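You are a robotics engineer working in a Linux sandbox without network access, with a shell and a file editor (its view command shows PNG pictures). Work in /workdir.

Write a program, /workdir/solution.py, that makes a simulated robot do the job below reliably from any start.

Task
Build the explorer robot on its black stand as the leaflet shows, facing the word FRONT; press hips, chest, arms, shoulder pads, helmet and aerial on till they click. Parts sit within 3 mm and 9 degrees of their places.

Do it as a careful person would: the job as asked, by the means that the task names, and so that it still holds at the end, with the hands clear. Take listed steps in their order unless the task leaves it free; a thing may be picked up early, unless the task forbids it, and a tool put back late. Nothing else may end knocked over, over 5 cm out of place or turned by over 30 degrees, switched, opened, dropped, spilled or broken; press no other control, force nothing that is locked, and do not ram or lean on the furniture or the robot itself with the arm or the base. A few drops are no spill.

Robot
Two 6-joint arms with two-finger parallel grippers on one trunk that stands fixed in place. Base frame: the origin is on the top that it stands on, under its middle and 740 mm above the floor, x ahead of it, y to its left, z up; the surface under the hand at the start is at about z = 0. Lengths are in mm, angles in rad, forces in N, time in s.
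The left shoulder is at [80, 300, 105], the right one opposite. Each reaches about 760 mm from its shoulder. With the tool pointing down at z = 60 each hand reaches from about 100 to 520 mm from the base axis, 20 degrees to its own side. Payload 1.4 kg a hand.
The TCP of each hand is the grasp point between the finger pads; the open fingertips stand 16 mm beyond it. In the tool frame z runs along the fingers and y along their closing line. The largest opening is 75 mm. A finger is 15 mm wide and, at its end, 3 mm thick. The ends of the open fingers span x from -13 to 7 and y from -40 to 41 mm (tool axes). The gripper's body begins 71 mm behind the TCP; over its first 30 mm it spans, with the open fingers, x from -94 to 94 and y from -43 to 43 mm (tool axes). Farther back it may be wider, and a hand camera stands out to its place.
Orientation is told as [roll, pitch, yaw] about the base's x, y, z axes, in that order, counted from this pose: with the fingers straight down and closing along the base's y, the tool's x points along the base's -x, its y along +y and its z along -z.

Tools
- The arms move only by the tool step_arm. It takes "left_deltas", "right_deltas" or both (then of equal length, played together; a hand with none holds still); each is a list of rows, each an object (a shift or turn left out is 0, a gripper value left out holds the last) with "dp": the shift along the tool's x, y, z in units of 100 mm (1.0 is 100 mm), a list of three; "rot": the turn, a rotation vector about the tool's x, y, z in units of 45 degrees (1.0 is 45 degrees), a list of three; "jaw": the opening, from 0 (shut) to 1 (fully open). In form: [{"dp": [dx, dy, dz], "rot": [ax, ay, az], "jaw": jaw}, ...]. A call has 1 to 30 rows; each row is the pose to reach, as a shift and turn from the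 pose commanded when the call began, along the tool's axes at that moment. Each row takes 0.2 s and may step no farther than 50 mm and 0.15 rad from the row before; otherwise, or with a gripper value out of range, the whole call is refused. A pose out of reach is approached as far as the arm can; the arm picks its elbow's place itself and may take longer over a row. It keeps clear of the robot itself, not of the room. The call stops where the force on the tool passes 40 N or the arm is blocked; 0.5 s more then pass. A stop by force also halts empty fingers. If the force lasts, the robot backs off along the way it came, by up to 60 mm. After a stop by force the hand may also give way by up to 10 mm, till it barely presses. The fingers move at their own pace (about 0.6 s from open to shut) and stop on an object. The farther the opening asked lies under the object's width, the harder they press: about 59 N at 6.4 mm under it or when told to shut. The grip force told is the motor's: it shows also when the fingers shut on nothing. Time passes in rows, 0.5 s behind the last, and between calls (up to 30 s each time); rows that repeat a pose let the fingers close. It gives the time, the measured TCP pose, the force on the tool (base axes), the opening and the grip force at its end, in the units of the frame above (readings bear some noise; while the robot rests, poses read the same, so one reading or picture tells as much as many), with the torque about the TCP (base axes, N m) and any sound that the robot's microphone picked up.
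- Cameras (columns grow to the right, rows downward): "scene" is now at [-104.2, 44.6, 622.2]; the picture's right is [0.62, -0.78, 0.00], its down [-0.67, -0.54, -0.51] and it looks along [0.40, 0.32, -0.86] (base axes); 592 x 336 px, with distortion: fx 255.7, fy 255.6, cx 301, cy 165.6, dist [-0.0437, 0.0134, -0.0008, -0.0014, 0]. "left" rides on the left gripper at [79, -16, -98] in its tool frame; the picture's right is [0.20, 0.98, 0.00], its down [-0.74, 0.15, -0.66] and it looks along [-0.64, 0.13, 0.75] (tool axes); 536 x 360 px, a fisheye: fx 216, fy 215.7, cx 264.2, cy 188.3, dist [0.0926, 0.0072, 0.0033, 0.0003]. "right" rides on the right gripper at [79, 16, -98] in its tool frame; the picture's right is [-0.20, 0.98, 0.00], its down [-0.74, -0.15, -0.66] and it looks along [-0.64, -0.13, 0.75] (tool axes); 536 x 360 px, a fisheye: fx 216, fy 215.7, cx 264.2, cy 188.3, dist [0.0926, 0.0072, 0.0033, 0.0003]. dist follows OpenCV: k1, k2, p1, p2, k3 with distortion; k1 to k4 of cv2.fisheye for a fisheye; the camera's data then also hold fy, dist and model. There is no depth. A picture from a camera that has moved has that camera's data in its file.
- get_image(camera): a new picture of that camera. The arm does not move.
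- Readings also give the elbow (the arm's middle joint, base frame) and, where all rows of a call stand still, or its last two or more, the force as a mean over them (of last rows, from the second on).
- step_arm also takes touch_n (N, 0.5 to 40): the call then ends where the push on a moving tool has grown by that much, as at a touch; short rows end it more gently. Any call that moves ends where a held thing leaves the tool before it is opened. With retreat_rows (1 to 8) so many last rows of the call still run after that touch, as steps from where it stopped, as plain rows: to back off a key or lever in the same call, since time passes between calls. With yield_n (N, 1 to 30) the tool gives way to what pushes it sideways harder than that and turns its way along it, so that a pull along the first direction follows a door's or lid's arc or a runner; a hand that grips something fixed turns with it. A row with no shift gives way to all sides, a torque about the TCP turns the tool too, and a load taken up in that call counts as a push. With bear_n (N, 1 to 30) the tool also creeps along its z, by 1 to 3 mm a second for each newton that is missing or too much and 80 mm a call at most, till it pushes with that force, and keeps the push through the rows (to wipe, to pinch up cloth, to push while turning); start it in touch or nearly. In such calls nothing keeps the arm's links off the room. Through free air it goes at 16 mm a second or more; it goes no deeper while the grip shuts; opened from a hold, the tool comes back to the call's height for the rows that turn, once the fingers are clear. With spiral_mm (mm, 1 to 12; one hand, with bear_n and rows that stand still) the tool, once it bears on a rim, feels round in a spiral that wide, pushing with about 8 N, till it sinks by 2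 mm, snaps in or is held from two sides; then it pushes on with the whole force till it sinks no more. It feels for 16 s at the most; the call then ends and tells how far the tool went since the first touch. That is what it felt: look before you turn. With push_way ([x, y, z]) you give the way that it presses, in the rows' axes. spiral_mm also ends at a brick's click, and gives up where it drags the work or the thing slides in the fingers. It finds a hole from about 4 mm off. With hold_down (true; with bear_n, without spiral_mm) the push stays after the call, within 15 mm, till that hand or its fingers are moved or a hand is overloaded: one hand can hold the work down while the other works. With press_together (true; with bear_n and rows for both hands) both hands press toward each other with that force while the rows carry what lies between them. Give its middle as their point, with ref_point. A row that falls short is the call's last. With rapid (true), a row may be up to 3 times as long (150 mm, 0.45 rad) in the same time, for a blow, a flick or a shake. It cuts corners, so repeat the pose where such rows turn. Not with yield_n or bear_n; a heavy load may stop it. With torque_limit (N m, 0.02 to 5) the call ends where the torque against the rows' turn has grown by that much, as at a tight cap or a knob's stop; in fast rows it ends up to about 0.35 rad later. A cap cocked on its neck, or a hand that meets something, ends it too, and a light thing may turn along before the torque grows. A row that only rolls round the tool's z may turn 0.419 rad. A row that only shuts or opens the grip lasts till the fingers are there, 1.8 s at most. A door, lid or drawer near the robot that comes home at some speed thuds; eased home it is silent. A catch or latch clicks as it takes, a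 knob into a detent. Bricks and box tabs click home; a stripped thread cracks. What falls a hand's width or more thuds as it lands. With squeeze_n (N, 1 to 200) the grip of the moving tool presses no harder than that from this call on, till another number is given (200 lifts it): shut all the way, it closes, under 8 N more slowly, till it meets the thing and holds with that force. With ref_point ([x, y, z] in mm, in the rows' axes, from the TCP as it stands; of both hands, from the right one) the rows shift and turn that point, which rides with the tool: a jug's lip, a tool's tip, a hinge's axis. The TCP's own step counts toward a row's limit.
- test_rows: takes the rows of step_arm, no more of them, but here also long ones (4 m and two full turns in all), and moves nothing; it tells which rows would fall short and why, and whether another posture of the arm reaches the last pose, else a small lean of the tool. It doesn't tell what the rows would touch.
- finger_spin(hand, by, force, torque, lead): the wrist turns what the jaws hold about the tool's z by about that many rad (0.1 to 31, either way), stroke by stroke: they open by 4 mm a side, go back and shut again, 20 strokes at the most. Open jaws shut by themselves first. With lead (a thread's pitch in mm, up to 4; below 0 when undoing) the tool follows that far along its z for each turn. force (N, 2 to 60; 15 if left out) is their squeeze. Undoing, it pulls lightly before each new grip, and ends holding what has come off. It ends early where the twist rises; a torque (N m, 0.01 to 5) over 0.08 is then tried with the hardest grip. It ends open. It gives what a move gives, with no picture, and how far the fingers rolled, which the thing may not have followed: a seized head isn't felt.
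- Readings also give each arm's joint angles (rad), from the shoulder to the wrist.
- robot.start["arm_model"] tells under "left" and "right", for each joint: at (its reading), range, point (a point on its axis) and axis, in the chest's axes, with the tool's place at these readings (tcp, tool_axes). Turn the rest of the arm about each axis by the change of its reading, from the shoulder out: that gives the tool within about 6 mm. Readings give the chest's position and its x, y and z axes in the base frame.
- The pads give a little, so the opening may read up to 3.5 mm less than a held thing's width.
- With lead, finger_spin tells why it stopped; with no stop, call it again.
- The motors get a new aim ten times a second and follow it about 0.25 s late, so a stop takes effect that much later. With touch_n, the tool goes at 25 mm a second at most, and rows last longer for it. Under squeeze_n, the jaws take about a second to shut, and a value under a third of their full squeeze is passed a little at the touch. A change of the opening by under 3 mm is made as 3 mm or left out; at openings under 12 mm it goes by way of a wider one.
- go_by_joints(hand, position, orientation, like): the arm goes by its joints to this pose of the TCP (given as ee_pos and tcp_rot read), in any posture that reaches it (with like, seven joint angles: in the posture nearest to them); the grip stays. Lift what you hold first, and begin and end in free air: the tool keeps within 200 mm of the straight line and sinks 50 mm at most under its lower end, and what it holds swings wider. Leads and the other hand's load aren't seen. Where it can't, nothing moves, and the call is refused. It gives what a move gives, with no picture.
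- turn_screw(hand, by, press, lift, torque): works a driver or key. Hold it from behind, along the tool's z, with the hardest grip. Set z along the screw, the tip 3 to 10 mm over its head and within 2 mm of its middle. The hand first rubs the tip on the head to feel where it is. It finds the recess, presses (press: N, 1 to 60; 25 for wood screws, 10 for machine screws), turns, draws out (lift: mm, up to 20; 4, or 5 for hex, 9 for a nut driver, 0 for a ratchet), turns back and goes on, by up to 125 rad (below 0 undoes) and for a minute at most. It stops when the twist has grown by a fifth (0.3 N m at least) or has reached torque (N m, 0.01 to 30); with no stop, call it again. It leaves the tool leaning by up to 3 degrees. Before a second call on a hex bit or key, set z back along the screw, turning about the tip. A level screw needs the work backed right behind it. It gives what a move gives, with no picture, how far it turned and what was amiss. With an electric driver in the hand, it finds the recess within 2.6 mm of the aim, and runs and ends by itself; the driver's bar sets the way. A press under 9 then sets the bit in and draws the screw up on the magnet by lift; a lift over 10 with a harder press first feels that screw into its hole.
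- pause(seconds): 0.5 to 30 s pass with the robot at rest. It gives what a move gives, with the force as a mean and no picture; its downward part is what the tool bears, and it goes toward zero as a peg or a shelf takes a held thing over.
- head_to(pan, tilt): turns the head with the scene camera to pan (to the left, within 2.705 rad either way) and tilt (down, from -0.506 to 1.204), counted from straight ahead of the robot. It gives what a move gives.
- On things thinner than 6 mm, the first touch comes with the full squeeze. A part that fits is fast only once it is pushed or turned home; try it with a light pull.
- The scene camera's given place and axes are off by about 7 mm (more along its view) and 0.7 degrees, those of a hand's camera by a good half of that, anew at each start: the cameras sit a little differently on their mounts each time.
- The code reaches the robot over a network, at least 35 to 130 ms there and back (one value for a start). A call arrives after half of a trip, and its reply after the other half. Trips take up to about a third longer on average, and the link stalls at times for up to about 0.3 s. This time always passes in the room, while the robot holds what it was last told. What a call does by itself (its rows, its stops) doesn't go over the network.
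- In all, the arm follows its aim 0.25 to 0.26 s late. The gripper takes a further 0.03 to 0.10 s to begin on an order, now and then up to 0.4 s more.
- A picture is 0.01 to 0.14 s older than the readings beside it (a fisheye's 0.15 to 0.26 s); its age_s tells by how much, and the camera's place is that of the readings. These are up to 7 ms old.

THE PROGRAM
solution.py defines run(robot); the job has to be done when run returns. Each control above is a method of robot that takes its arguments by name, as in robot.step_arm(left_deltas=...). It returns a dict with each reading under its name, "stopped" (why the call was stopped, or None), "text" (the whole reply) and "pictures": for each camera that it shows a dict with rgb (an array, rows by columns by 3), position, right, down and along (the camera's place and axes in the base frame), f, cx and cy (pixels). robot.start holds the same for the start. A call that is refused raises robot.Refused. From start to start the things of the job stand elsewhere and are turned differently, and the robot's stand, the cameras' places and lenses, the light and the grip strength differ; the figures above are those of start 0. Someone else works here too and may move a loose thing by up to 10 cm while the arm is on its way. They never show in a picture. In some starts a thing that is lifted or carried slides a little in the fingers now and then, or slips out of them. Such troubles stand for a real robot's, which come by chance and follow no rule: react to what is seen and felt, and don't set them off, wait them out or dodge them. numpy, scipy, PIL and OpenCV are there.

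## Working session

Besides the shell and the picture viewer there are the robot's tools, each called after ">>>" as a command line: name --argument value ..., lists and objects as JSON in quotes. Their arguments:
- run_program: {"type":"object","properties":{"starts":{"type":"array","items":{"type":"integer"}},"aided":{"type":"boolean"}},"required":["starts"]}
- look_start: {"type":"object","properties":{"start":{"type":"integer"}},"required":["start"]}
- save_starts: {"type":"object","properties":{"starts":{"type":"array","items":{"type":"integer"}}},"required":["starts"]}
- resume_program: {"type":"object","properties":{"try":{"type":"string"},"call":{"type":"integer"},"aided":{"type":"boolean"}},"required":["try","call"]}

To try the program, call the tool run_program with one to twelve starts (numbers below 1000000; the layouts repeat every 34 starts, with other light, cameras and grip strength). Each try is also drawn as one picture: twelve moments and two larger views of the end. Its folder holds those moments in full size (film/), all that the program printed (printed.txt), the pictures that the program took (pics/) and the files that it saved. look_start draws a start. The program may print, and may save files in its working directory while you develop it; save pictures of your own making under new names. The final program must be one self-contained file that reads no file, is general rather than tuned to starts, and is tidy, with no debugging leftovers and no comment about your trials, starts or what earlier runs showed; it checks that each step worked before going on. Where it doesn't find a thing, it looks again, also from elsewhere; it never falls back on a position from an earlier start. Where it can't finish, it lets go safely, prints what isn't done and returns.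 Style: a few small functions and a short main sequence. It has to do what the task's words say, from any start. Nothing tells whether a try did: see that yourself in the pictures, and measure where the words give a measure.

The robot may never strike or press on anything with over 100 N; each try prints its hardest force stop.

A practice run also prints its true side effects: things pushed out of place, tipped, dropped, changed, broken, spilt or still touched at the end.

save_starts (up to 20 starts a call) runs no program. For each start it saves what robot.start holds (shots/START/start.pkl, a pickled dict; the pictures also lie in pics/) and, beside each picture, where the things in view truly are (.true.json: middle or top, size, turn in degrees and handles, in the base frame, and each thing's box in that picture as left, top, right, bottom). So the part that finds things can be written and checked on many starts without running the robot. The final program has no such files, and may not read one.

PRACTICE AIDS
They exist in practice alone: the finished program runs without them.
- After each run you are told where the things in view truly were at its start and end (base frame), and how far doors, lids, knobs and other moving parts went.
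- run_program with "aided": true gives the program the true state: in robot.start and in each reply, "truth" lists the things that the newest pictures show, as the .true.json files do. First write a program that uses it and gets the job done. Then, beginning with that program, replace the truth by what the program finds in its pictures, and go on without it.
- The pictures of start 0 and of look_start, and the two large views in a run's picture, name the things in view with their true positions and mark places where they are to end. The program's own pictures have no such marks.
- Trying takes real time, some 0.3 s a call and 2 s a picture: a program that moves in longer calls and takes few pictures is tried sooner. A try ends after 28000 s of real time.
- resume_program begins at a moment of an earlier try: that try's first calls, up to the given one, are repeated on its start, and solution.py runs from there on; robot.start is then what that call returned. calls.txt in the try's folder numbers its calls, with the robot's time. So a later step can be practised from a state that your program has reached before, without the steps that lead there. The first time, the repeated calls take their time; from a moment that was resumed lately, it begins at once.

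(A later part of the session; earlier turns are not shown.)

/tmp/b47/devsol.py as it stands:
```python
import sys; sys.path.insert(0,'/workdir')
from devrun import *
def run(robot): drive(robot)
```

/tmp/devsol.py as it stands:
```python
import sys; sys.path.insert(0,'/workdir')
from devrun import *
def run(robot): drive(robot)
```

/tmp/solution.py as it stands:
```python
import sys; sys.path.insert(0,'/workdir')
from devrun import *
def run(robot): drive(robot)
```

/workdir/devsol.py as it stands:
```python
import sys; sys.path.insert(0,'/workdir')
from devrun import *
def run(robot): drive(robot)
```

View /workdir/v/a.png

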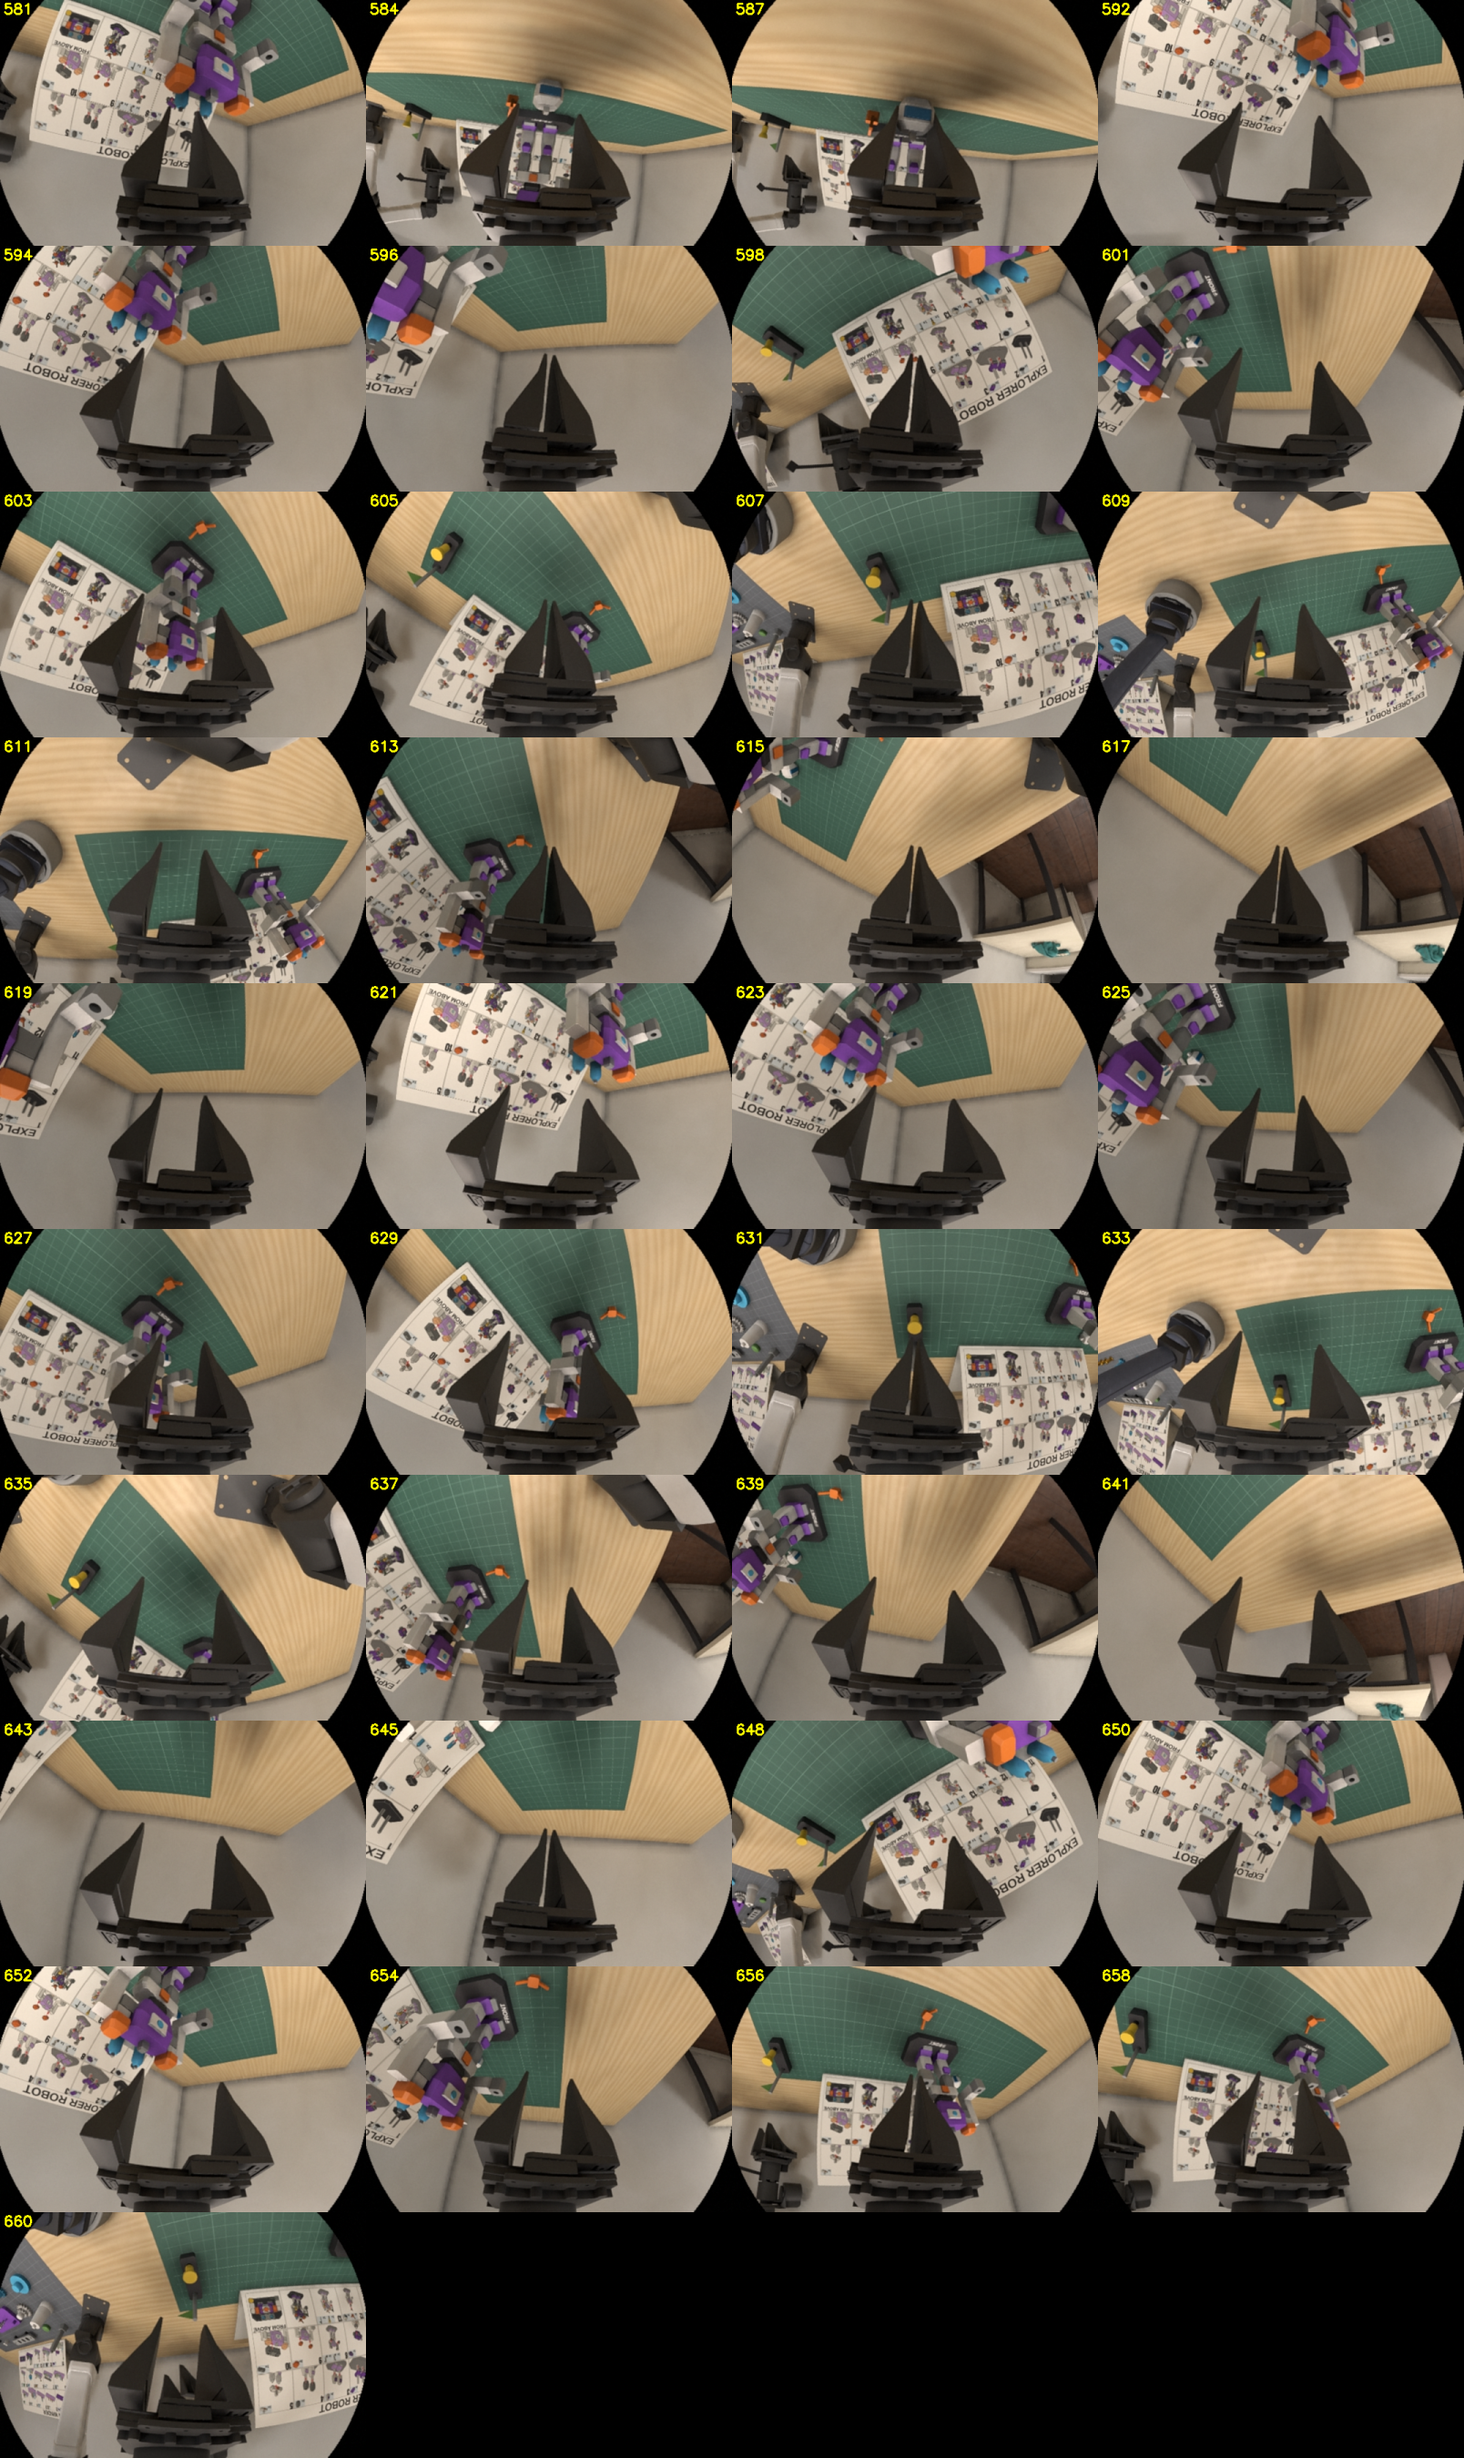

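```bash
cd /workdir && cat arm.py plan.py
```

```text
from scene import *

# ---------------------------------------------------------------- the arm

STIFFNESS = np.array([90, 90, 90, 10, 10, 10]) * 1e3  # of the joints, in N mm for a radian
SAG = np.array([0, 0, .005, -.002, 0, 0])
OPEN = 75.0
CRAMPED = 150  # nearer than this to its base, the arm may refuse to rise straight

class Trouble(Exception):
    """A step went wrong in a way that calls for a fresh look."""

def friction(q):
    """How far each joint trails its command; it grows with the weight that the joint bears."""
    unloaded = np.array([.0035, .001, .002, .009, .009, .01])
    return unloaded + np.abs(weight_lever(q)) * [0, 4.6e-5, 4.4e-5, 7e-5, 7e-5, 0]

def between(A, B, step=8.0):
    """Poses on the straight way from A (left out) to B."""
    d = difference(B, A)
    n = int(max(np.linalg.norm(d[:3]) / step, np.linalg.norm(d[3:]) * 150 / step)) + 1
    return [shifted(A, d * k / n) for k in range(1, n + 1)]

def in_steps(start, end):
    """Joint angles on the way from start (left out) to end, each near enough to the one before to make a row."""
    for n in range(1, 99):
        way = [start + (end - start) * k / n for k in range(n + 1)]
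        steps = np.array([difference(fk(a), fk(b)) for a, b in zip(way, way[1:])]).reshape(n, 2, 3)
        gentle = min(end[2], start[2]) > .65 or abs(end[2] - start[2]) < .035 * n
        if gentle and (np.linalg.norm(steps, axis=-1) < [48, .145]).all():
            break
    return way[1:]

def raised(q, height):
    """Joint angles with the tool brought up to a height, leaning as it must; near the base it also moves outward."""
    out, gain = (fk(q)[:3, 3] - BASE) * [1, 1, 0], height - fk(q)[2, 3]
    goal = fk(q)[:3, 3] + gain * Z + unit(out) * np.clip(CRAMPED - np.linalg.norm(out), 0, gain)
    for _ in range(12 if gain > 0 else 0):
        J, e = jac(q), goal - fk(q)[:3, 3]
        free = np.diag(np.clip(np.minimum(q - LIMITS[:, 0], LIMITS[:, 1] - q) * 4 - .3, .01, 1))
        A = np.vstack([J[:3], J[3:] * 40]) @ free
        d = free @ np.linalg.solve(A.T @ A + 300 * np.eye(6), A[:3].T @ (e * 40 / max(40, np.linalg.norm(e))))
        q = within_limits(q + d, .05)
    return q

class Arm:
    """The left arm: moves by its joints with their friction allowed for, and knows from the mat where it truly is."""

    def __init__(self, robot):
        self.robot, self.mat, self.mat_colour = robot, None, None
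        self.fix = np.eye(4)  # what the last picture has shown the calibration to be off by
        self.side = np.zeros(6)  # the way that each joint was last driven
        self.shunned = []  # tool poses that have gone wrong in this step
        self.opening, self.snaps, self.pops, self.balked = OPEN, 0, 0, False
        self.read(robot.start)
        self.cal = Calibration(inv(read_pose(robot.start)) @ Picture(robot.start["pictures"]["left"]).pose)
        self.take_over()

    def listen(self, reply):
        """Counts the clicks of joints that go home, and the pops of those that come apart."""
        heard = reply.get("heard") or ""
        self.snaps, self.pops = self.snaps + heard.count("snap"), self.pops + heard.count("pop")
        return reply

    def read(self, reply):
        self.reply, self.q, self.width = self.listen(reply), ik(read_pose(reply)), reply["left_width"]
        if np.isnan(self.q).any():
            self.q = np.delete(reply["left_joint angles"], 2)

    def take_over(self):
        """Makes the present pose the commanded one, so that later rows count from a known pose."""
        self.aim = self.q.copy()
        T = fk(self.aim)
        angles = Rot.from_matrix(T[:3, :3] @ DOWN).as_euler("xyz")
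        with suppress(self.robot.Refused):
            self.read(self.robot.go_by_joints(hand="left", position=T[:3, 3].tolist(), orientation=angles.tolist()))

    def send(self, aims, opening=None, **how):
        """Commands joint angles, one row each."""
        rows = [self.aim]
        for aim in aims:
            rows += in_steps(rows[-1], within_limits(aim, .003))
        self.opening = self.opening if opening is None else float(np.clip(opening, 0, OPEN))
        for first in range(1, len(rows), 30):
            part = rows[first:first + 30]
            deltas = [inv(fk(self.aim)) @ fk(q) for q in part]
            deltas = [{"dp": (D[:3, 3] / 100).tolist(), "rot": (rotvec(D) * 4 / np.pi).tolist(),
                       "jaw": self.opening / OPEN} for D in deltas]
            self.read(self.robot.step_arm(left_deltas=deltas, **how))
            self.aim = part[-1]
            self.balked = "would meet" in self.reply["text"]
            why = self.reply["stopped"] or ("reach" in self.reply["text"] and "a pose was out of reach")
            if why:
                self.take_over()
                raise Trouble(why)

    def follow(self, path, opening=None, rest=2, driven=1):
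        """Runs through joint angles, the command of each driven joint ahead of it by the friction."""
        aims, last = [], self.q
        for q in path:
            self.side = np.clip(self.side + (q - last) / .002, -1, 1)
            aims.append(q + self.side * friction(q) * driven - SAG)
            last = q
        self.send(aims + aims[-1:] * rest, opening)

    def tool(self, q=None):
        """The tool's true pose, now or at other joint angles."""
        return self.fix @ self.cal.tool(self.q if q is None else q, self.side * .01)

    def joints(self, T):
        return self.cal.joints(inv(self.fix) @ T, self.side * .01)

    def slide(self, T, step=8.0):
        """Moves the tool straight to T."""
        path = [self.joints(U) for U in between(self.tool(), T, step)]
        if min(margin(q) for q in path) <= 0:
            raise Trouble("a straight move is out of reach")
        self.follow(path)

    def reach(self, T):
        """Moves the tool straight to T, and makes up for what the fingertips are then off."""
        self.slide(T)
        for _ in range(2):
            short = apply(T, FINGERTIP) - apply(self.tool(), FINGERTIP)
            note("   short", short)
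            if not 2 < np.linalg.norm(short * [1, 1, 1.5]) < 10:
                break
            self.steer(FINGERTIP, [short / 2, short])

    def creep(self, T):
        """Moves the tool straight to T; base and shoulder then inch through their friction till the tips are there."""
        self.slide(lifted(T, 4), 6)
        J = self.cal.trunk()[:3, :3] @ jac(self.q, FINGERTIP)[:3] * [1, 1, 0, 0, 0, 0]
        for _ in range(7):
            short = np.linalg.pinv(J) @ (apply(T, FINGERTIP) - apply(self.tool(), FINGERTIP))
            way = np.sign(short) * (np.abs(short) > .003)
            if not way.any():
                return
            slip = np.clip(.6 * friction(self.q) - way * (self.aim - self.slack()), 0, .008)
            self.send([self.aim + way * (np.minimum(np.abs(short), .012) + slip)] * 3)

    def strays(self):
        """Whether the arm, in free air, stands farther from its command than friction explains."""
        return self.q[2] > .55 and (np.abs(self.slack() - self.aim) - friction(self.q)).max() > .03

    def rise(self, height, step=8.0):
        """Lifts the tool straight up; where the arm cannot do so, it leans as it must."""
        T = lifted(self.tool(), height)
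        if margin(self.joints(T)) > .02 and np.hypot(*(fk(self.q)[:3, 3] - BASE)[:2]) > CRAMPED:
            return self.slide(T, step)
        self.follow([raised(self.q, fk(self.q)[2, 3] + height * k / 4) for k in range(1, 5)])

    def slack(self):
        """The command under which every joint stays where it is, in the middle of its friction."""
        return self.q - SAG

    def steer(self, point, shifts):
        """Carries a point of the tool through small shifts, by the shoulder and two wrist joints alone."""
        driven = np.array([0, 1, 0, 1, 1, 0])
        J = self.cal.trunk()[:3, :3] @ jac(self.q, point)[:3] * driven
        self.follow(self.q + np.array(shifts) @ np.linalg.pinv(J).T, driven=driven)

    def outward(self):
        """The level direction from the arm's base to its hand."""
        return unit((self.tool()[:3, 3] - apply(self.cal.trunk(), BASE)) * [1, 1, 0])

    def push(self, base, point, force):
        """Commands the arm beyond base by as much as it takes to bear on a point with this force."""
        self.send([base + jac(self.q, point)[:3].T @ (force @ self.cal.trunk()[:3, :3]) / STIFFNESS] * 2)

    def jaw(self, opening, squeeze=200):
        """Moves the fingers with the joints slack; a stretched arm keeps its command, as a new one would move it."""
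        aim = self.slack() if self.q[2] > 1 else self.aim
        self.send([aim] * (2 if squeeze > 50 else 10), opening, squeeze_n=squeeze)

    def dislike(self, poses):
        """A cost for tool poses like those that have just gone wrong."""
        squares = [(((poses - T) * [6, 6, 6, .03]) ** 2).sum((1, 2)) for T in self.shunned]
        return sum((4 * np.exp(-square / 4) for square in squares), np.zeros(len(poses)))

    def holds(self):
        return self.reply["left_gripper_force"] > 15 and self.width > self.opening + 1.5

    def snap(self):
        """A picture with the arm's state."""
        pic = Picture(self.listen(self.robot.get_image(camera="left"))["pictures"]["left"])
        pic.q, pic.push, pic.width = self.q, self.side * .01, self.width
        return pic

    def expect(self, pic):
        return self.cal.camera(pic.q, self.cal.terms(pic.q, pic.push))[0]

    def set_pose(self, pic, C):
        pic.pose, pic.tool = C, C @ inv(self.cal.mount())
        pic.blockers = [(gripper(round(pic.width) + 1), pic.tool)]
        tint(pic, self.mat_colour)

    def calibrate(self, pics):
        """Learns the arm's errors from some pictures, the surest first. Gives those whose pose the grid told."""
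        seed = max(pics, key=lambda pic: len(GridLines(pic).rays))
        self.mat = find_mat(seed, self.expect(seed))
        self.mat_colour = np.median(np.vstack([pic.rgb[mat_mask(pic) > 0] for pic in pics]), 0)
        left, done = list(pics), []
        while left:
            for pic in left:
                pic.grid = pic.grid or grid_pose(pic, self.expect(pic), self.mat)
            options = [(self.cal.unwrap(pic, self.mat), pic) for pic in left if pic.grid and (done or pic is seed)]
            options = [(lead, C, pic) for (C, misfit, lead), pic in options if misfit < 100]
            if not options:
                break
            _, C, pic = max(options, key=itemgetter(0))
            pic.pose = C
            self.cal.learn(pic, C)
            left.remove(pic)
            done.append(pic)
        self.fit_fingers(pics)
        for pic in done:
            self.set_pose(pic, pic.pose)
        return done

    def look(self):
        """A picture whose pose is taken from the mat's grid where that shows, which also betters the calibration."""
        pic = self.snap()
        C = self.expect(pic)
        pic.grid = grid_pose(pic, C, self.mat)
        if pic.grid:
            U, misfit, lead = self.cal.unwrap(pic, self.mat)
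            if misfit < 150 and lead > 15:
                cov = pic.grid[1]
                C = shifted(U, cov @ np.linalg.solve(cov + 4 * NOISE, difference(C, U)))
                self.cal.learn(pic, U)
        self.set_pose(pic, C)
        self.fix = pic.tool @ inv(self.cal.tool(pic.q, pic.push))
        return pic

    def fit_fingers(self, pics):
        """Finds where the camera truly sits on the hand from the fingers in its pictures."""
        views, T = [copy.copy(pic) for pic in pics], np.eye(4)
        for view in views:
            view.pose, view.own = self.cal.mount0, Shape(*finger_solids(max(view.width, .1), 4))
        for span in (12, 4):
            T = search(views[0].own, T, views, np.eye(6)[:3], [span] * 3)
        T = refine(views[0].own, T, views, np.diag([.01] * 3 + [3e5] * 3))[0]
        self.cal.pin_mount(inv(T) @ self.cal.mount0)
from arm import *

# ---------------------------------------------------------------- clearance, free ways and grasps

def distance(a, A, b, B, far):
    """The gap between two shapes, told up to far."""
    if np.linalg.norm(apply(A, a.middle) - apply(B, b.middle)) > a.radius + b.radius + far:
        return far
    for one, T, two, U in ((a, A, b, B), (b, B, a, A)):
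        dots = apply(inv(U) @ T, one.dots)
        dots = dots[((dots > two.low - far) & (dots < two.high + far)).all(1)]
        if len(dots):
            far = min(far, two.gap(np.eye(4), dots).min())
    return far

def clearance(arm, q, width, obstacles, held=None, far=8.0, floor=0.0):
    """How near the arm at these joint angles, with what it holds (shape, pose in the tool), comes to the obstacles.

    The table counts as lying deeper by floor. From parts high up on the figure, all but the fingers keep more room."""
    T = arm.tool(q)
    balls, radii = links(q)
    balls = apply(arm.cal.trunk(), balls)
    load = [(held[0], T @ held[1])] if held else []
    bodies = lambda spare: [(gripper(round(width), spare), T), (wrist(spare), T), *load]
    gap = min(far, *[shape.bottom(U) + floor for shape, U in bodies(0)])
    for other, V in obstacles:
        spare = 6 if V[2, 3] > 70 else 0
        nearest = (np.linalg.norm(balls - apply(V, other.middle), axis=1) - radii).min()
        if other is not BODY and nearest < other.radius + far + spare:
            gap = min(gap, (other.gap(V, balls) - radii).min() - spare)
        for shape, U in bodies(spare):
            gap = min(gap, distance(shape, U, other, V, max(gap, 0)))
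        if gap < 0:
            break
    return gap

def is_free(arm, T, width, obstacles, need, held=None, floor=0.0, room=.05):
    """Whether the tool can be at T with this much clearance, and the joints with so much room before their stops."""
    q = arm.joints(T)
    return margin(q) > room and clearance(arm, q, width, obstacles, held, need + .1, floor) > need

def ways_between(start, goal, rng):
    """Corners of ways in joint space: up, across and down at some heights, and then with detours of all sorts."""
    about = lambda q, spread: within_limits(q + rng.normal(0, spread, 6), .06)
    for height in (0, 90, 130, 180, 240, 300, 360):
        yield [start, raised(start, height), raised(goal, height), goal]
    for detour in ("end", "start", "middle") * 31:
        height = rng.uniform(100, 380)
        up, down = raised(start, height), raised(goal, height)
        if detour == "middle":
            yield [start, *[up] * rng.integers(2), about((up + down) / 2, .25), *[down] * rng.integers(2), goal]
        elif detour == "end":
            beside = about(goal, .08)
            yield [start, up, raised(beside, height), beside, goal]
        else:
            beside = about(start, .08)
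            yield [start, beside, raised(beside, height), down, goal]

def route(arm, goal, width, obstacles, held=None):
    """Corners of a free way from where the arm is to goal, or None. It needs less room near its two ends."""
    ends = [(arm.tool(q), clearance(arm, q, width, obstacles, held, 20)) for q in (arm.q, goal)]

    def free(a, b):
        n = int(np.abs(b - a) @ SWEEP / 12.5) + 1
        for k in np.random.default_rng(0).permutation(n) + .5:
            q = a + (b - a) * k / n
            need = min(room, *[gap - 3 + caution * apart(arm.tool(q), T, 100) for T, gap in ends])
            if (need < room or k % 2 < 1) and clearance(arm, q, width, obstacles, held, need + .1) < need:
                return False
        return True

    rng = np.random.default_rng(1)
    for room, caution in ((20, .15), (11, .05)):
        for way in ways_between(arm.q, goal, rng):
            if all(free(a, b) for a, b in zip(way, way[1:])):
                for k in range(len(way) - 2, 0, -1):
                    if free(way[k - 1], way[k + 1]):
                        del way[k]
                return way[1:]

class Grasp:
    """The tool's pose in a part's frame."""

    def __init__(self, kind, G, width, drawback):
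        self.kind, self.G, self.width, self.drawback = kind, G, width, drawback

    @cached_property
    def fits(self):
        """Whether the hand keeps clear of the rest of the part; a flag's cloth may be turned aside a little."""
        near = lambda shape: distance(shape, self.G, self.kind.shape, np.eye(4), 5)
        shut, ajar = (self.width + extra for extra in ((6, 16) if self.kind is FLAG else (1, 10)))
        return near(gripper(round(shut))) > -.2 and near(gripper(round(ajar))) > 2.5 and near(WRIST) > 4

@lru_cache(None)
def grasps(kind):
    """Each grip of a kind, with the tool at every lean and the part more or less deep between the fingers."""
    found = []
    for point, axis, width, drawback in kind.grips:
        for y in (axis, -axis)[:1 if kind.round else 2]:
            for lean in np.radians(range(0, 360, 4)):
                z = turn(y * lean) @ (X if y[2] else -Z)
                for depth, cost in ((3, 0), (8, 1), (11.5, 5)):
                    G = pose(np.array([np.cross(y, z), y, z]).T, point - z * depth)
                    rise = max(0, 2.5 - apply(G, gripper(20).points[:16])[:, 2].min())
                    rise *= rise < 12 and z[2] < -.2
                    found.append(Grasp(kind, lifted(G, rise), width, drawback + cost + rise / 5))
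    return found

def comfort(arm, poses):
    """How awkward each of these tool poses is for the arm and its camera."""
    q, up = arm.cal.rough_joints(poses), poses[:, 2]
    lowest = (up[:, :3] @ np.vstack([gripper(20).points[:16], WRIST.points[:8]]).T).min(1) + up[:, 3]
    lean, room = np.degrees(np.arctan2(-up[:, 0], -up[:, 2])), margin(q)
    cost = ((lean - 30) / 20) ** 2 + 6 * np.abs(up[:, 1])
    cost += 3 * np.maximum(0, 1 - room / .3) + 6 * np.maximum(0, q[:, 2] - 2.4) + (q[:, 5] / 1.6) ** 2
    cost += np.maximum(0, 55 - up @ LENS[:, 3]) / 10 + 2 * np.maximum(0, 2.5 - lowest)
    possible = (room > .06) & (lowest > 0) & (up[:, 2] < -.2) & (np.abs(up[:, 1]) < .5) & (up[:, 0] < .8)
    return np.where(possible, cost + arm.dislike(poses), np.inf)

def way_out(arm, T, width, obstacles, need, length=40):
    """A pose to which the open hand can draw back straight from T, or None."""
    back = -T[:3, 2]
    for way in (back, unit(back + Z), Z, unit(back * [1, 1, .2])):
        end = pose(p=way * length) @ T
        if all(is_free(arm, U, width, obstacles, need, floor=2, room=.04) for U in between(T, end, 14)):
            return end

def way_clear(arm, obstacles):
    """Joint angles a short way off, in the direction in which the hand gets clear of things best."""
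    J = jac(arm.q) * np.array([1, 1, 1, 60, 60, 60])[:, None]
    ways = unit(np.random.default_rng(0).normal(size=(120, 6)) * [1, 1, 1, .3, .3, .3]) * 35
    ends = within_limits(arm.q + ways @ J @ np.linalg.inv(J.T @ J + 100 * np.eye(6)), .04)
    room = lambda end: sum(clearance(arm, q, arm.width, obstacles, far=15) for q in np.linspace(arm.q, end, 5)[1:])
    return max(ends, key=room)
```

```bash
cd /workdir && cp solution.py /tmp/solution_067.py && cp devsol.py solution.py
```

```text
(no output)
```

>>> run_program --starts '[210926]'

```text
start 210926: the program ran to its end; ended at 1478 s after 687 calls; force stops 0; side effects: none; picture: runs/068_start210926/film.png
truly, at the start (base frame, mm): purple boot middle [490.0, 429.0, 8.0], turned -103.0 degrees; white shin middle [384.0, 364.0, 22.0], turned -150.0 degrees; grey thigh middle [572.0, 293.0, 18.0], turned -120.0 degrees; purple boot middle [230.0, 261.0, 8.0], turned -104.0 degrees; white shin middle [338.0, 311.0, 22.0], turned -154.0 degrees; grey thigh middle [320.0, 121.0, 18.0], turned -109.0 degrees; black waist middle [561.0, 400.0, 8.0], turned -164.0 degrees; blue air tank middle [351.0, 58.0, 23.0], turned -143.0 degrees; blue air tank middle [320.0, -56.0, 23.0], turned -118.0 degrees; grey backpack middle [233.0, 105.0, 11.0], turned -163.0 degrees; flag middle [236.0, -78.0, 47.0], turned -135.0 degrees; yellow lantern middle [202.0, -21.0, 33.0], turned -135.0 degrees; white hip block middle [355.0, 482.0, 25.0], turned -136.0 degrees; purple chest middle [669.0, 373.0, 29.0], turned -136.0 degrees; white arm middle [565.0, 590.0, 38.0], turned -111.0 degrees; white arm middle [107.0, 81.0, 38.0], turned -107.0 degrees
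truly, at the end (base frame, mm): purple boot middle [441.0, 268.0, 24.0], turned -135.0 degrees; white shin middle [416.0, 234.0, 54.0], turned -135.0 degrees; grey thigh middle [416.0, 233.0, 94.0], turned -135.0 degrees; purple boot middle [411.0, 238.0, 24.0], turned -135.0 degrees; white shin middle [446.0, 263.0, 54.0], turned -135.0 degrees; grey thigh middle [446.0, 262.0, 94.0], turned -135.0 degrees; black waist middle [431.0, 248.0, 140.0], turned -134.0 degrees; blue air tank middle [439.0, 214.0, 190.0], turned -139.0 degrees; flag middle [433.0, 308.0, 164.0], turned -136.0 degrees; yellow lantern middle [358.0, 239.0, 149.0], turned -87.0 degrees; white hip block middle [430.0, 249.0, 137.0], turned -135.0 degrees; purple chest middle [439.0, 239.0, 178.0], turned -137.0 degrees; white arm middle [453.0, 297.0, 154.0], turned -137.0 degrees; white arm middle [380.0, 229.0, 154.0], turned -134.0 degrees; orange shoulder pad middle [460.0, 274.0, 200.0], turned -136.0 degrees; orange shoulder pad middle [403.0, 221.0, 200.0], turned 44.0 degrees
0 [ 0.01 -0.08  0.01  0.11] at [  0.49  -0.77 -12.91] rot [-3.74 -2.54  0.12]
  down [ 0.09 -0.61  0.4 ] [1.1 0.1 2.7] rot [ 0.12 -0.03  0.14]
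  mounted 0.44 [ 0.02  0.33  0.38 -0.32  0.04  0.88]
19 flag (call 660) wall 1067 cpu 243
  plan 4.205841 w 8 lean 35.15
  seen flag 0.15 [-0.97  0.12  0.07  0.71  0.27  1.22]
   short [-0.18 -0.05 -1.86]
   short [ 0.14  0.66 -1.95]
  gripped -1.1 in hand [ 1.17  0.11  1.12  6.74 -0.59 11.29]
  turn 0.0 4
  H 0.3 108.4
  S 0.4 136.0 [ 0.   -0.25 -0.03 -0.35] at [ 2.32  0.08 18.43] rot [-0.23 -0.32 -0.27]
  H 0.3 99.3
  S 0.36 117.5 [ 0.04 -0.16 -0.02 -0.33] at [ 3.9  -1.61  3.6 ] rot [-0.4  -0.61 -0.09]
  slid [ 0.8  -1.19 -8.74]
  engaged [  1.9   -0.92 -17.16] [-1.9 -0.3  1.6]
  H 0.24 80.8
  S 0.38 105.8 [ 0.03 -0.15 -0.01 -0.09] at [  1.85  -1.21 -17.41] rot [-2.98 -2.78  0.07]
  down [ 1.27 -0.65  1.28] [ 1.2 -0.7 -0.3] rot [-0.36 -0.46  0.12]
  mounted 0.27 [-0.05  0.06 -1.51  0.1   0.06  0.77]
  faces 3 0.12
the explorer robot is built
```

```bash
cd /workdir && cat cam.py calib.py; ls runs/067_start210926/pics | tail -4; cat runs/067_start210926/pics/$(ls runs/067_start210926/pics | grep json | tail -1); cat runs/068_start210926/printed.txt | grep -n "^step\|^[0-9]* [a-z]" 
```

```text
from kin import *

# ---------------------------------------------------------------- pictures, and the camera's pose by the mat's grid

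GRID = 20.0
FOCAL = 216  # about how many pixels of a picture make a radian


class Picture:
    """A picture of the hand's fisheye camera."""
    tints = own = grid = None
    blockers = ()

    def __init__(self, data):
        self.rgb = data["rgb"].astype(np.float32)
        self.focal, self.centre = np.array([data["f"], data["fy"]]), np.array([data["cx"], data["cy"]])
        self.dist = np.array(data["dist"], float)
        u, _, vt = np.linalg.svd(np.array([data["right"], data["down"], data["along"]], float).T)
        self.pose = pose(u @ vt, data["position"])

    def shows(self, uv, rim=3):
        return ((uv > rim) & (uv < np.array(self.rgb.shape[1::-1]) - 1 - rim)).all(-1)

    def bent(self, angle):
        """How far from the picture's centre, in focal lengths, a ray at this angle is shown."""
        k, a2 = self.dist, angle * angle
        return angle * (1 + a2 * (k[0] + a2 * (k[1] + a2 * (k[2] + a2 * k[3]))))

    def project(self, points):
        v = (points - self.pose[:3, 3]) @ self.pose[:3, :3]
        r = np.hypot(v[..., 0], v[..., 1]) + 1e-9
        return v[..., :2] * (self.bent(np.arctan2(r, v[..., 2])) / r)[..., None] * self.focal + self.centre

    def rays(self, uv):
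        """Unit rays through pixels, in the camera's axes."""
        n, k = (np.asarray(uv, float) - self.centre) / self.focal, self.dist
        d = np.hypot(n[..., 0], n[..., 1]) + 1e-9
        a = np.minimum(d, 1.5)
        for _ in range(5):
            a2 = a * a
            a = a - (self.bent(a) - d) / (1 + a2 * (3 * k[0] + a2 * (5 * k[1] + a2 * (7 * k[2] + 9 * a2 * k[3]))))
        return np.concatenate([n * (np.sin(a) / d)[..., None], np.cos(a)[..., None]], -1)


def sample(image, uv):
    shape = uv.shape[:-1]
    at = np.ascontiguousarray(uv if len(shape) == 2 else uv.reshape(-1, 1, 2), np.float32)
    values = cv2.remap(image, at, None, cv2.INTER_LINEAR, borderMode=cv2.BORDER_REPLICATE)
    return values.reshape(shape + image.shape[2:])


def mat_mask(pic):
    logs = np.log(cv2.GaussianBlur(pic.rgb, (0, 0), 1.2) + 6)
    green, blue = logs[..., 1] - logs[..., 0], logs[..., 2] - logs[..., 1]
    return ((green > .16) & (blue > -.45) & (blue < .03)).astype(np.uint8)


def derivative(image, x, y):
    return cv2.Sobel(image, cv2.CV_32F, x, y, ksize=3) / (8 if x + y == 1 else 4)


class GridLines:
    """Points on the mat's bright lines: their rays, the normals of the planes through line and camera, and weights."""

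    def __init__(self, pic):
        mask = cv2.erode(mat_mask(pic), np.ones((5, 5), np.uint8))
        grey = np.log(cv2.GaussianBlur(pic.rgb @ np.float32([.3, .4, .3]), (0, 0), 1.1) + 6)
        gx, gy, xx, yy, xy = (derivative(grey, *order) for order in ((1, 0), (0, 1), (2, 0), (0, 2), (1, 1)))
        a, b = (cv2.GaussianBlur(term, (0, 0), .7) for term in ((xx - yy) / 2, xy))
        ridge = np.hypot(a, b) - (xx + yy) / 2
        y, x = np.nonzero((mask > 0) & (ridge > .004) & (np.hypot(a, b) > .3 * ridge))
        a, b = (cv2.GaussianBlur(term * (ridge * (ridge > 0) * mask), (0, 0), 2.0)[y, x] for term in (a, b))
        angle = np.arctan2(-b, -a) / 2
        across = np.stack([np.cos(angle), np.sin(angle)], 1)
        crest = (gx[y, x] * across[:, 0] + gy[y, x] * across[:, 1]) / ridge[y, x]
        on = np.abs(crest) < .55
        uv = (np.stack([x, y], 1) + across * crest[:, None])[on]
        self.rays, self.weights = pic.rays(uv), np.minimum(ridge[y, x][on] / .015, 1)
        self.normals = unit(np.cross(self.rays, pic.rays(uv + across[on, ::-1] * [1, -1])))

    def aligned(self, R):
        """The camera's axes, near R, in which the lines run along x and y."""
        for scale in (.2, .12, .08, .05, .05, .04, .04):
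            normals = self.normals @ R.T
            along = (np.abs(normals[:, 1]) < np.abs(normals[:, 0])).astype(int)
            e, J = normals[np.arange(len(normals)), along], np.cross(normals, np.eye(3)[along])
            W = self.weights / (1 + (e / scale) ** 2) ** 2 * (self.rays @ R[2] < -.15)
            R = turn(-np.linalg.solve(J.T * W @ J + 1e-3 * np.eye(3), J.T * W @ e)) @ R
        return R

    def on_mat(self, T):
        """For each point, seen from T: the axis across its line, how far along that it lies from the camera,
        and the pixels between it and the next line (0 if it is of no use)."""
        rays, normals, i = self.rays @ T[:3, :3].T, self.normals @ T[:3, :3].T, np.arange(len(self.rays))
        across, height = (np.abs(normals[:, 0]) < np.abs(normals[:, 1])).astype(int), T[2, 3]
        far = -height / np.minimum(rays[:, 2], -1e-3)
        offset, useful = rays[i, across] * far, (rays[:, 2] < -.1) & (np.abs(normals[i, 1 - across]) < .2)
        return across, offset, GRID * height / np.hypot(height, offset) * FOCAL / far * useful

    def misses(self, T):
        """Pixels from each point to the nearest line, how they change with the pose T, and the lines' spacing."""
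        across, offset, spacing = self.on_mat(T)
        rays, normals = self.rays @ T[:3, :3].T, unit(np.eye(3)[across] * T[2, 3] + np.outer(offset, Z))
        J = FOCAL * np.hstack([normals * -np.minimum(rays[:, 2:], -1e-3) / T[2, 3], np.cross(rays, normals)])
        return (((T[across, 3] + offset) / GRID + .5) % 1 - .5) * spacing, J, spacing

    def phased(self, T):
        """T at the height, and the place within a square, from which the lines lie on the grid best."""
        across, offset, spacing = self.on_mat(T)
        heights, sums = np.arange(-25, 26) + T[2, 3], []
        for axis in (0, 1):
            used = (spacing > 9) & (across == axis)
            places = T[axis, 3] + np.outer(heights, offset[used] / T[2, 3])
            sums.append(np.exp(2j * np.pi / GRID * places) @ self.weights[used])
        k = np.abs(sums).sum(0).argmax()
        return pose(T[:3, :3], [*(T[:2, 3] - np.angle(sums)[:, k] * GRID / 2 / np.pi), heights[k]])

    def refined(self, T):
        """The fitted pose, how sure it is, and the weight of the points that agree with it and of all."""
        for scale in (3, 2, 2, 1.2, 1.2, .7, .7, .5, .5):
            e, J, spacing = self.misses(T)
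            W = self.weights * (spacing > max(5, 4 * scale)) / (1 + (e / scale) ** 2) ** 2
            info = J.T * W @ J
            T = shifted(T, -np.linalg.solve(info + np.diag([.1] * 3 + [3000] * 3), J.T * W @ e))
        e, _, spacing = self.misses(T)
        return T, info, self.weights @ ((spacing > 5) & (np.abs(e) < .7)), self.weights @ (spacing > 5)

    def fit(self, T):
        """Like refined, from a rough pose in the mat's frame."""
        R, tilts = self.aligned(T[:3, :3]), .015 * np.array([0 * X, X, -X, Y, -Y])
        fits = [self.refined(self.phased(pose(turn(tilt) @ R, T[:3, 3]))) for tilt in tilts]
        return max(fits, key=itemgetter(2))


def grid_pose(pic, C, mat):
    """The camera's pose near C by the grid, to within whole squares, and its covariance; None if too little shows."""
    lines = GridLines(pic)
    if len(lines.rays) < 100:
        return None
    T, info, agreeing, total = lines.fit(inv(mat) @ C)
    if agreeing < max(200, .66 * total):
        return None
    A = np.kron(np.eye(2), mat[:3, :3])
    return mat @ T, A @ np.linalg.inv(info + np.diag([.01] * 3 + [100] * 3)) @ A.T * 4


def find_mat(pic, C):
    """A frame on the mat's grid, fixed so that the camera of this picture stands where it is thought to."""
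    lines = GridLines(pic)
    ways = np.cross(lines.normals @ C[:3, :3].T, Z)
    frame = pose(rz(np.angle(lines.weights @ np.exp(4j * np.arctan2(ways[:, 1], ways[:, 0]))) / 4), (0, 0, .4))
    guess = inv(frame) @ C
    T = lines.fit(guess)[0]
    to_origin = pose(p=-(frame @ T)[:3, 3] * [1, 1, 0])
    return pose(rz(-difference(T, guess)[5]), C[:3, 3] * [1, 1, 0]) @ to_origin @ frame
from cam import *

NOISE = np.diag(np.array([.6] * 3 + [.003] * 3) ** 2)  # of a camera pose, beyond what the calibration can explain


class Calibration:
    """Where the tool and its camera truly are, learnt from the mat's grid.

    Unknowns, six of each: joint offsets, joint play, give under gravity, place of the trunk, camera mount."""
    SPREAD = np.array([.035] * 6 + [.003, .001, .001, .002, .001, .001] + [1e-5, .006, .004, .006, .008, 1e-5]
                      + [60, 60, 3, .005, .008, .15] + [4] * 3 + [.005] * 3)

    def __init__(self, mount):
        self.mount0, self.seen, self.x = mount, [], np.zeros(30)
        self.x[[13, 15, 16, 22]] = .006, .005, .01, -.017
        self.cov, self.prior = np.diag(self.SPREAD ** 2), np.diag(self.SPREAD ** -2.0)
        self.pull = self.prior @ self.x

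    def terms(self, q, push):
        """How the joints' errors follow from the unknowns, when the joints were last driven this way."""
        load = weight_lever(q) / [1, 300, 300, 100, 100, 100]
        return np.hstack([np.eye(6), np.diag(np.tanh(push / .004)), np.diag(load)])

    def trunk(self):
        return shifted(np.eye(4), self.x[18:24])

    def mount(self):
        return shifted(self.mount0, self.x[24:])

    def tool(self, q, push):
        return self.trunk() @ fk(q + self.terms(q, push) @ self.x[:18])

    def joints(self, T, push):
        q = ik(inv(self.trunk()) @ T)
        return q - self.terms(q, push) @ self.x[:18]

    def rough_joints(self, poses):
        """Joint angles for many tool poses at once, with only the offsets allowed for."""
        return ik(inv(self.trunk()) @ poses) - self.x[:6]

    def camera(self, q, terms):
        """The camera's pose, and how it changes with the unknowns."""
        T, points, axes = chain(q + terms @ self.x[:18])
        C, J = T @ self.mount(), np.zeros((6, 30))
        J[:, :18] = np.vstack([np.cross(axes, C[:3, 3] - points).T, axes.T]) @ terms
        J[:, 18:24] = np.eye(6)
        J[:3, 21:24] = np.cross(np.eye(3), C[:3, 3]).T
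        J[:3, 24:27] = J[3:, 27:] = T[:3, :3]
        return self.trunk() @ C, J

    def unwrap(self, pic, mat):
        """Picks the grid's square for a picture: the pose, its misfit, and by how much the next square is worse."""
        (C, J), (T, cov) = self.camera(pic.q, self.terms(pic.q, pic.push)), pic.grid
        W = np.linalg.inv(J @ self.cov @ J.T + NOISE + cov)
        near = np.rint(mat[:3, :2].T @ (C - T)[:3, 3] / GRID)
        poses = [pose(p=mat[:3, :2] @ (near + [i, j]) * GRID) @ T for i in (-1, 0, 1) for j in (-1, 0, 1)]
        misfit = np.array([difference(U, C) @ W @ difference(U, C) for U in poses])
        return poses[misfit.argmin()], misfit.min(), np.sort(misfit)[1] - misfit.min()

    def pin_mount(self, mount):
        """Takes in where the camera sees the point between the fingers."""
        A = np.hstack([np.zeros((3, 24)), np.eye(3), np.cross(self.mount0[:3, 3], np.eye(3)).T])
        self.prior += A.T @ A / .15 ** 2
        self.pull += A.T @ A[:, 24:] @ difference(mount, self.mount0) / .15 ** 2
        self.solve()

    def learn(self, pic, C):
        """Takes in that the grid has shown the camera of a picture to be at C."""
        self.seen = self.seen[-79:] + [(pic.q, self.terms(pic.q, pic.push), C, np.linalg.inv(pic.grid[1] + NOISE))]
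        self.solve()

    def solve(self):
        for _ in range(2):
            H, g = self.prior.copy(), self.pull - self.prior @ self.x
            for q, terms, C, W in self.seen:
                model, J = self.camera(q, terms)
                e = difference(C, model)
                W = W / (1 + e @ W @ e / 25)
                H, g = H + J.T @ W @ J, g + J.T @ W @ e
            self.cov = np.linalg.inv(H)
            self.x = self.x + self.cov @ g
996_left.json
996_left.png
998_left.json
998_left.png
{"position": [161.8, 202.2, 201.6], "right": [-0.5937, 0.7977, 0.1055], "down": [0.5248, 0.2846, 0.8022], "along": [0.61, 0.5316, -0.5876], "f": 216.0, "cx": 264.2, "cy": 188.3, "fy": 215.7, "dist": [0.0926, 0.0072, 0.0033, 0.0003], "model": "fisheye", "age_s": 0.252}2:0 boot (call 26) wall 51 cpu 40
18:1 boot (call 44) wall 79 cpu 47
41:2 shin (call 75) wall 118 cpu 58
57:3 shin (call 93) wall 142 cpu 61
74:4 thigh (call 113) wall 168 cpu 65
89:5 thigh (call 131) wall 196 cpu 70
105:6 hips (call 150) wall 222 cpu 73
148:step 7: stopped in row 13 (left hand): the held thing left the tool; the commanded pose is now the measured one
171:7 waist (call 319) wall 487 cpu 149
186:8 chest (call 336) wall 513 cpu 152
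207:9 right arm (call 367) wall 558 cpu 155
231:10 left arm (call 411) wall 617 cpu 162
255:11 shoulder pad (call 458) wall 698 cpu 176
273:12 shoulder pad (call 482) wall 738 cpu 180
297:13 backpack (call 520) wall 815 cpu 198
312:14 tank (call 539) wall 848 cpu 202
330:15 tank (call 559) wall 888 cpu 212
349:16 helmet (call 578) wall 926 cpu 220
366:17 aerial (call 602) wall 966 cpu 223
390:18 lantern (call 640) wall 1034 cpu 239
406:19 flag (call 660) wall 1067 cpu 243
```

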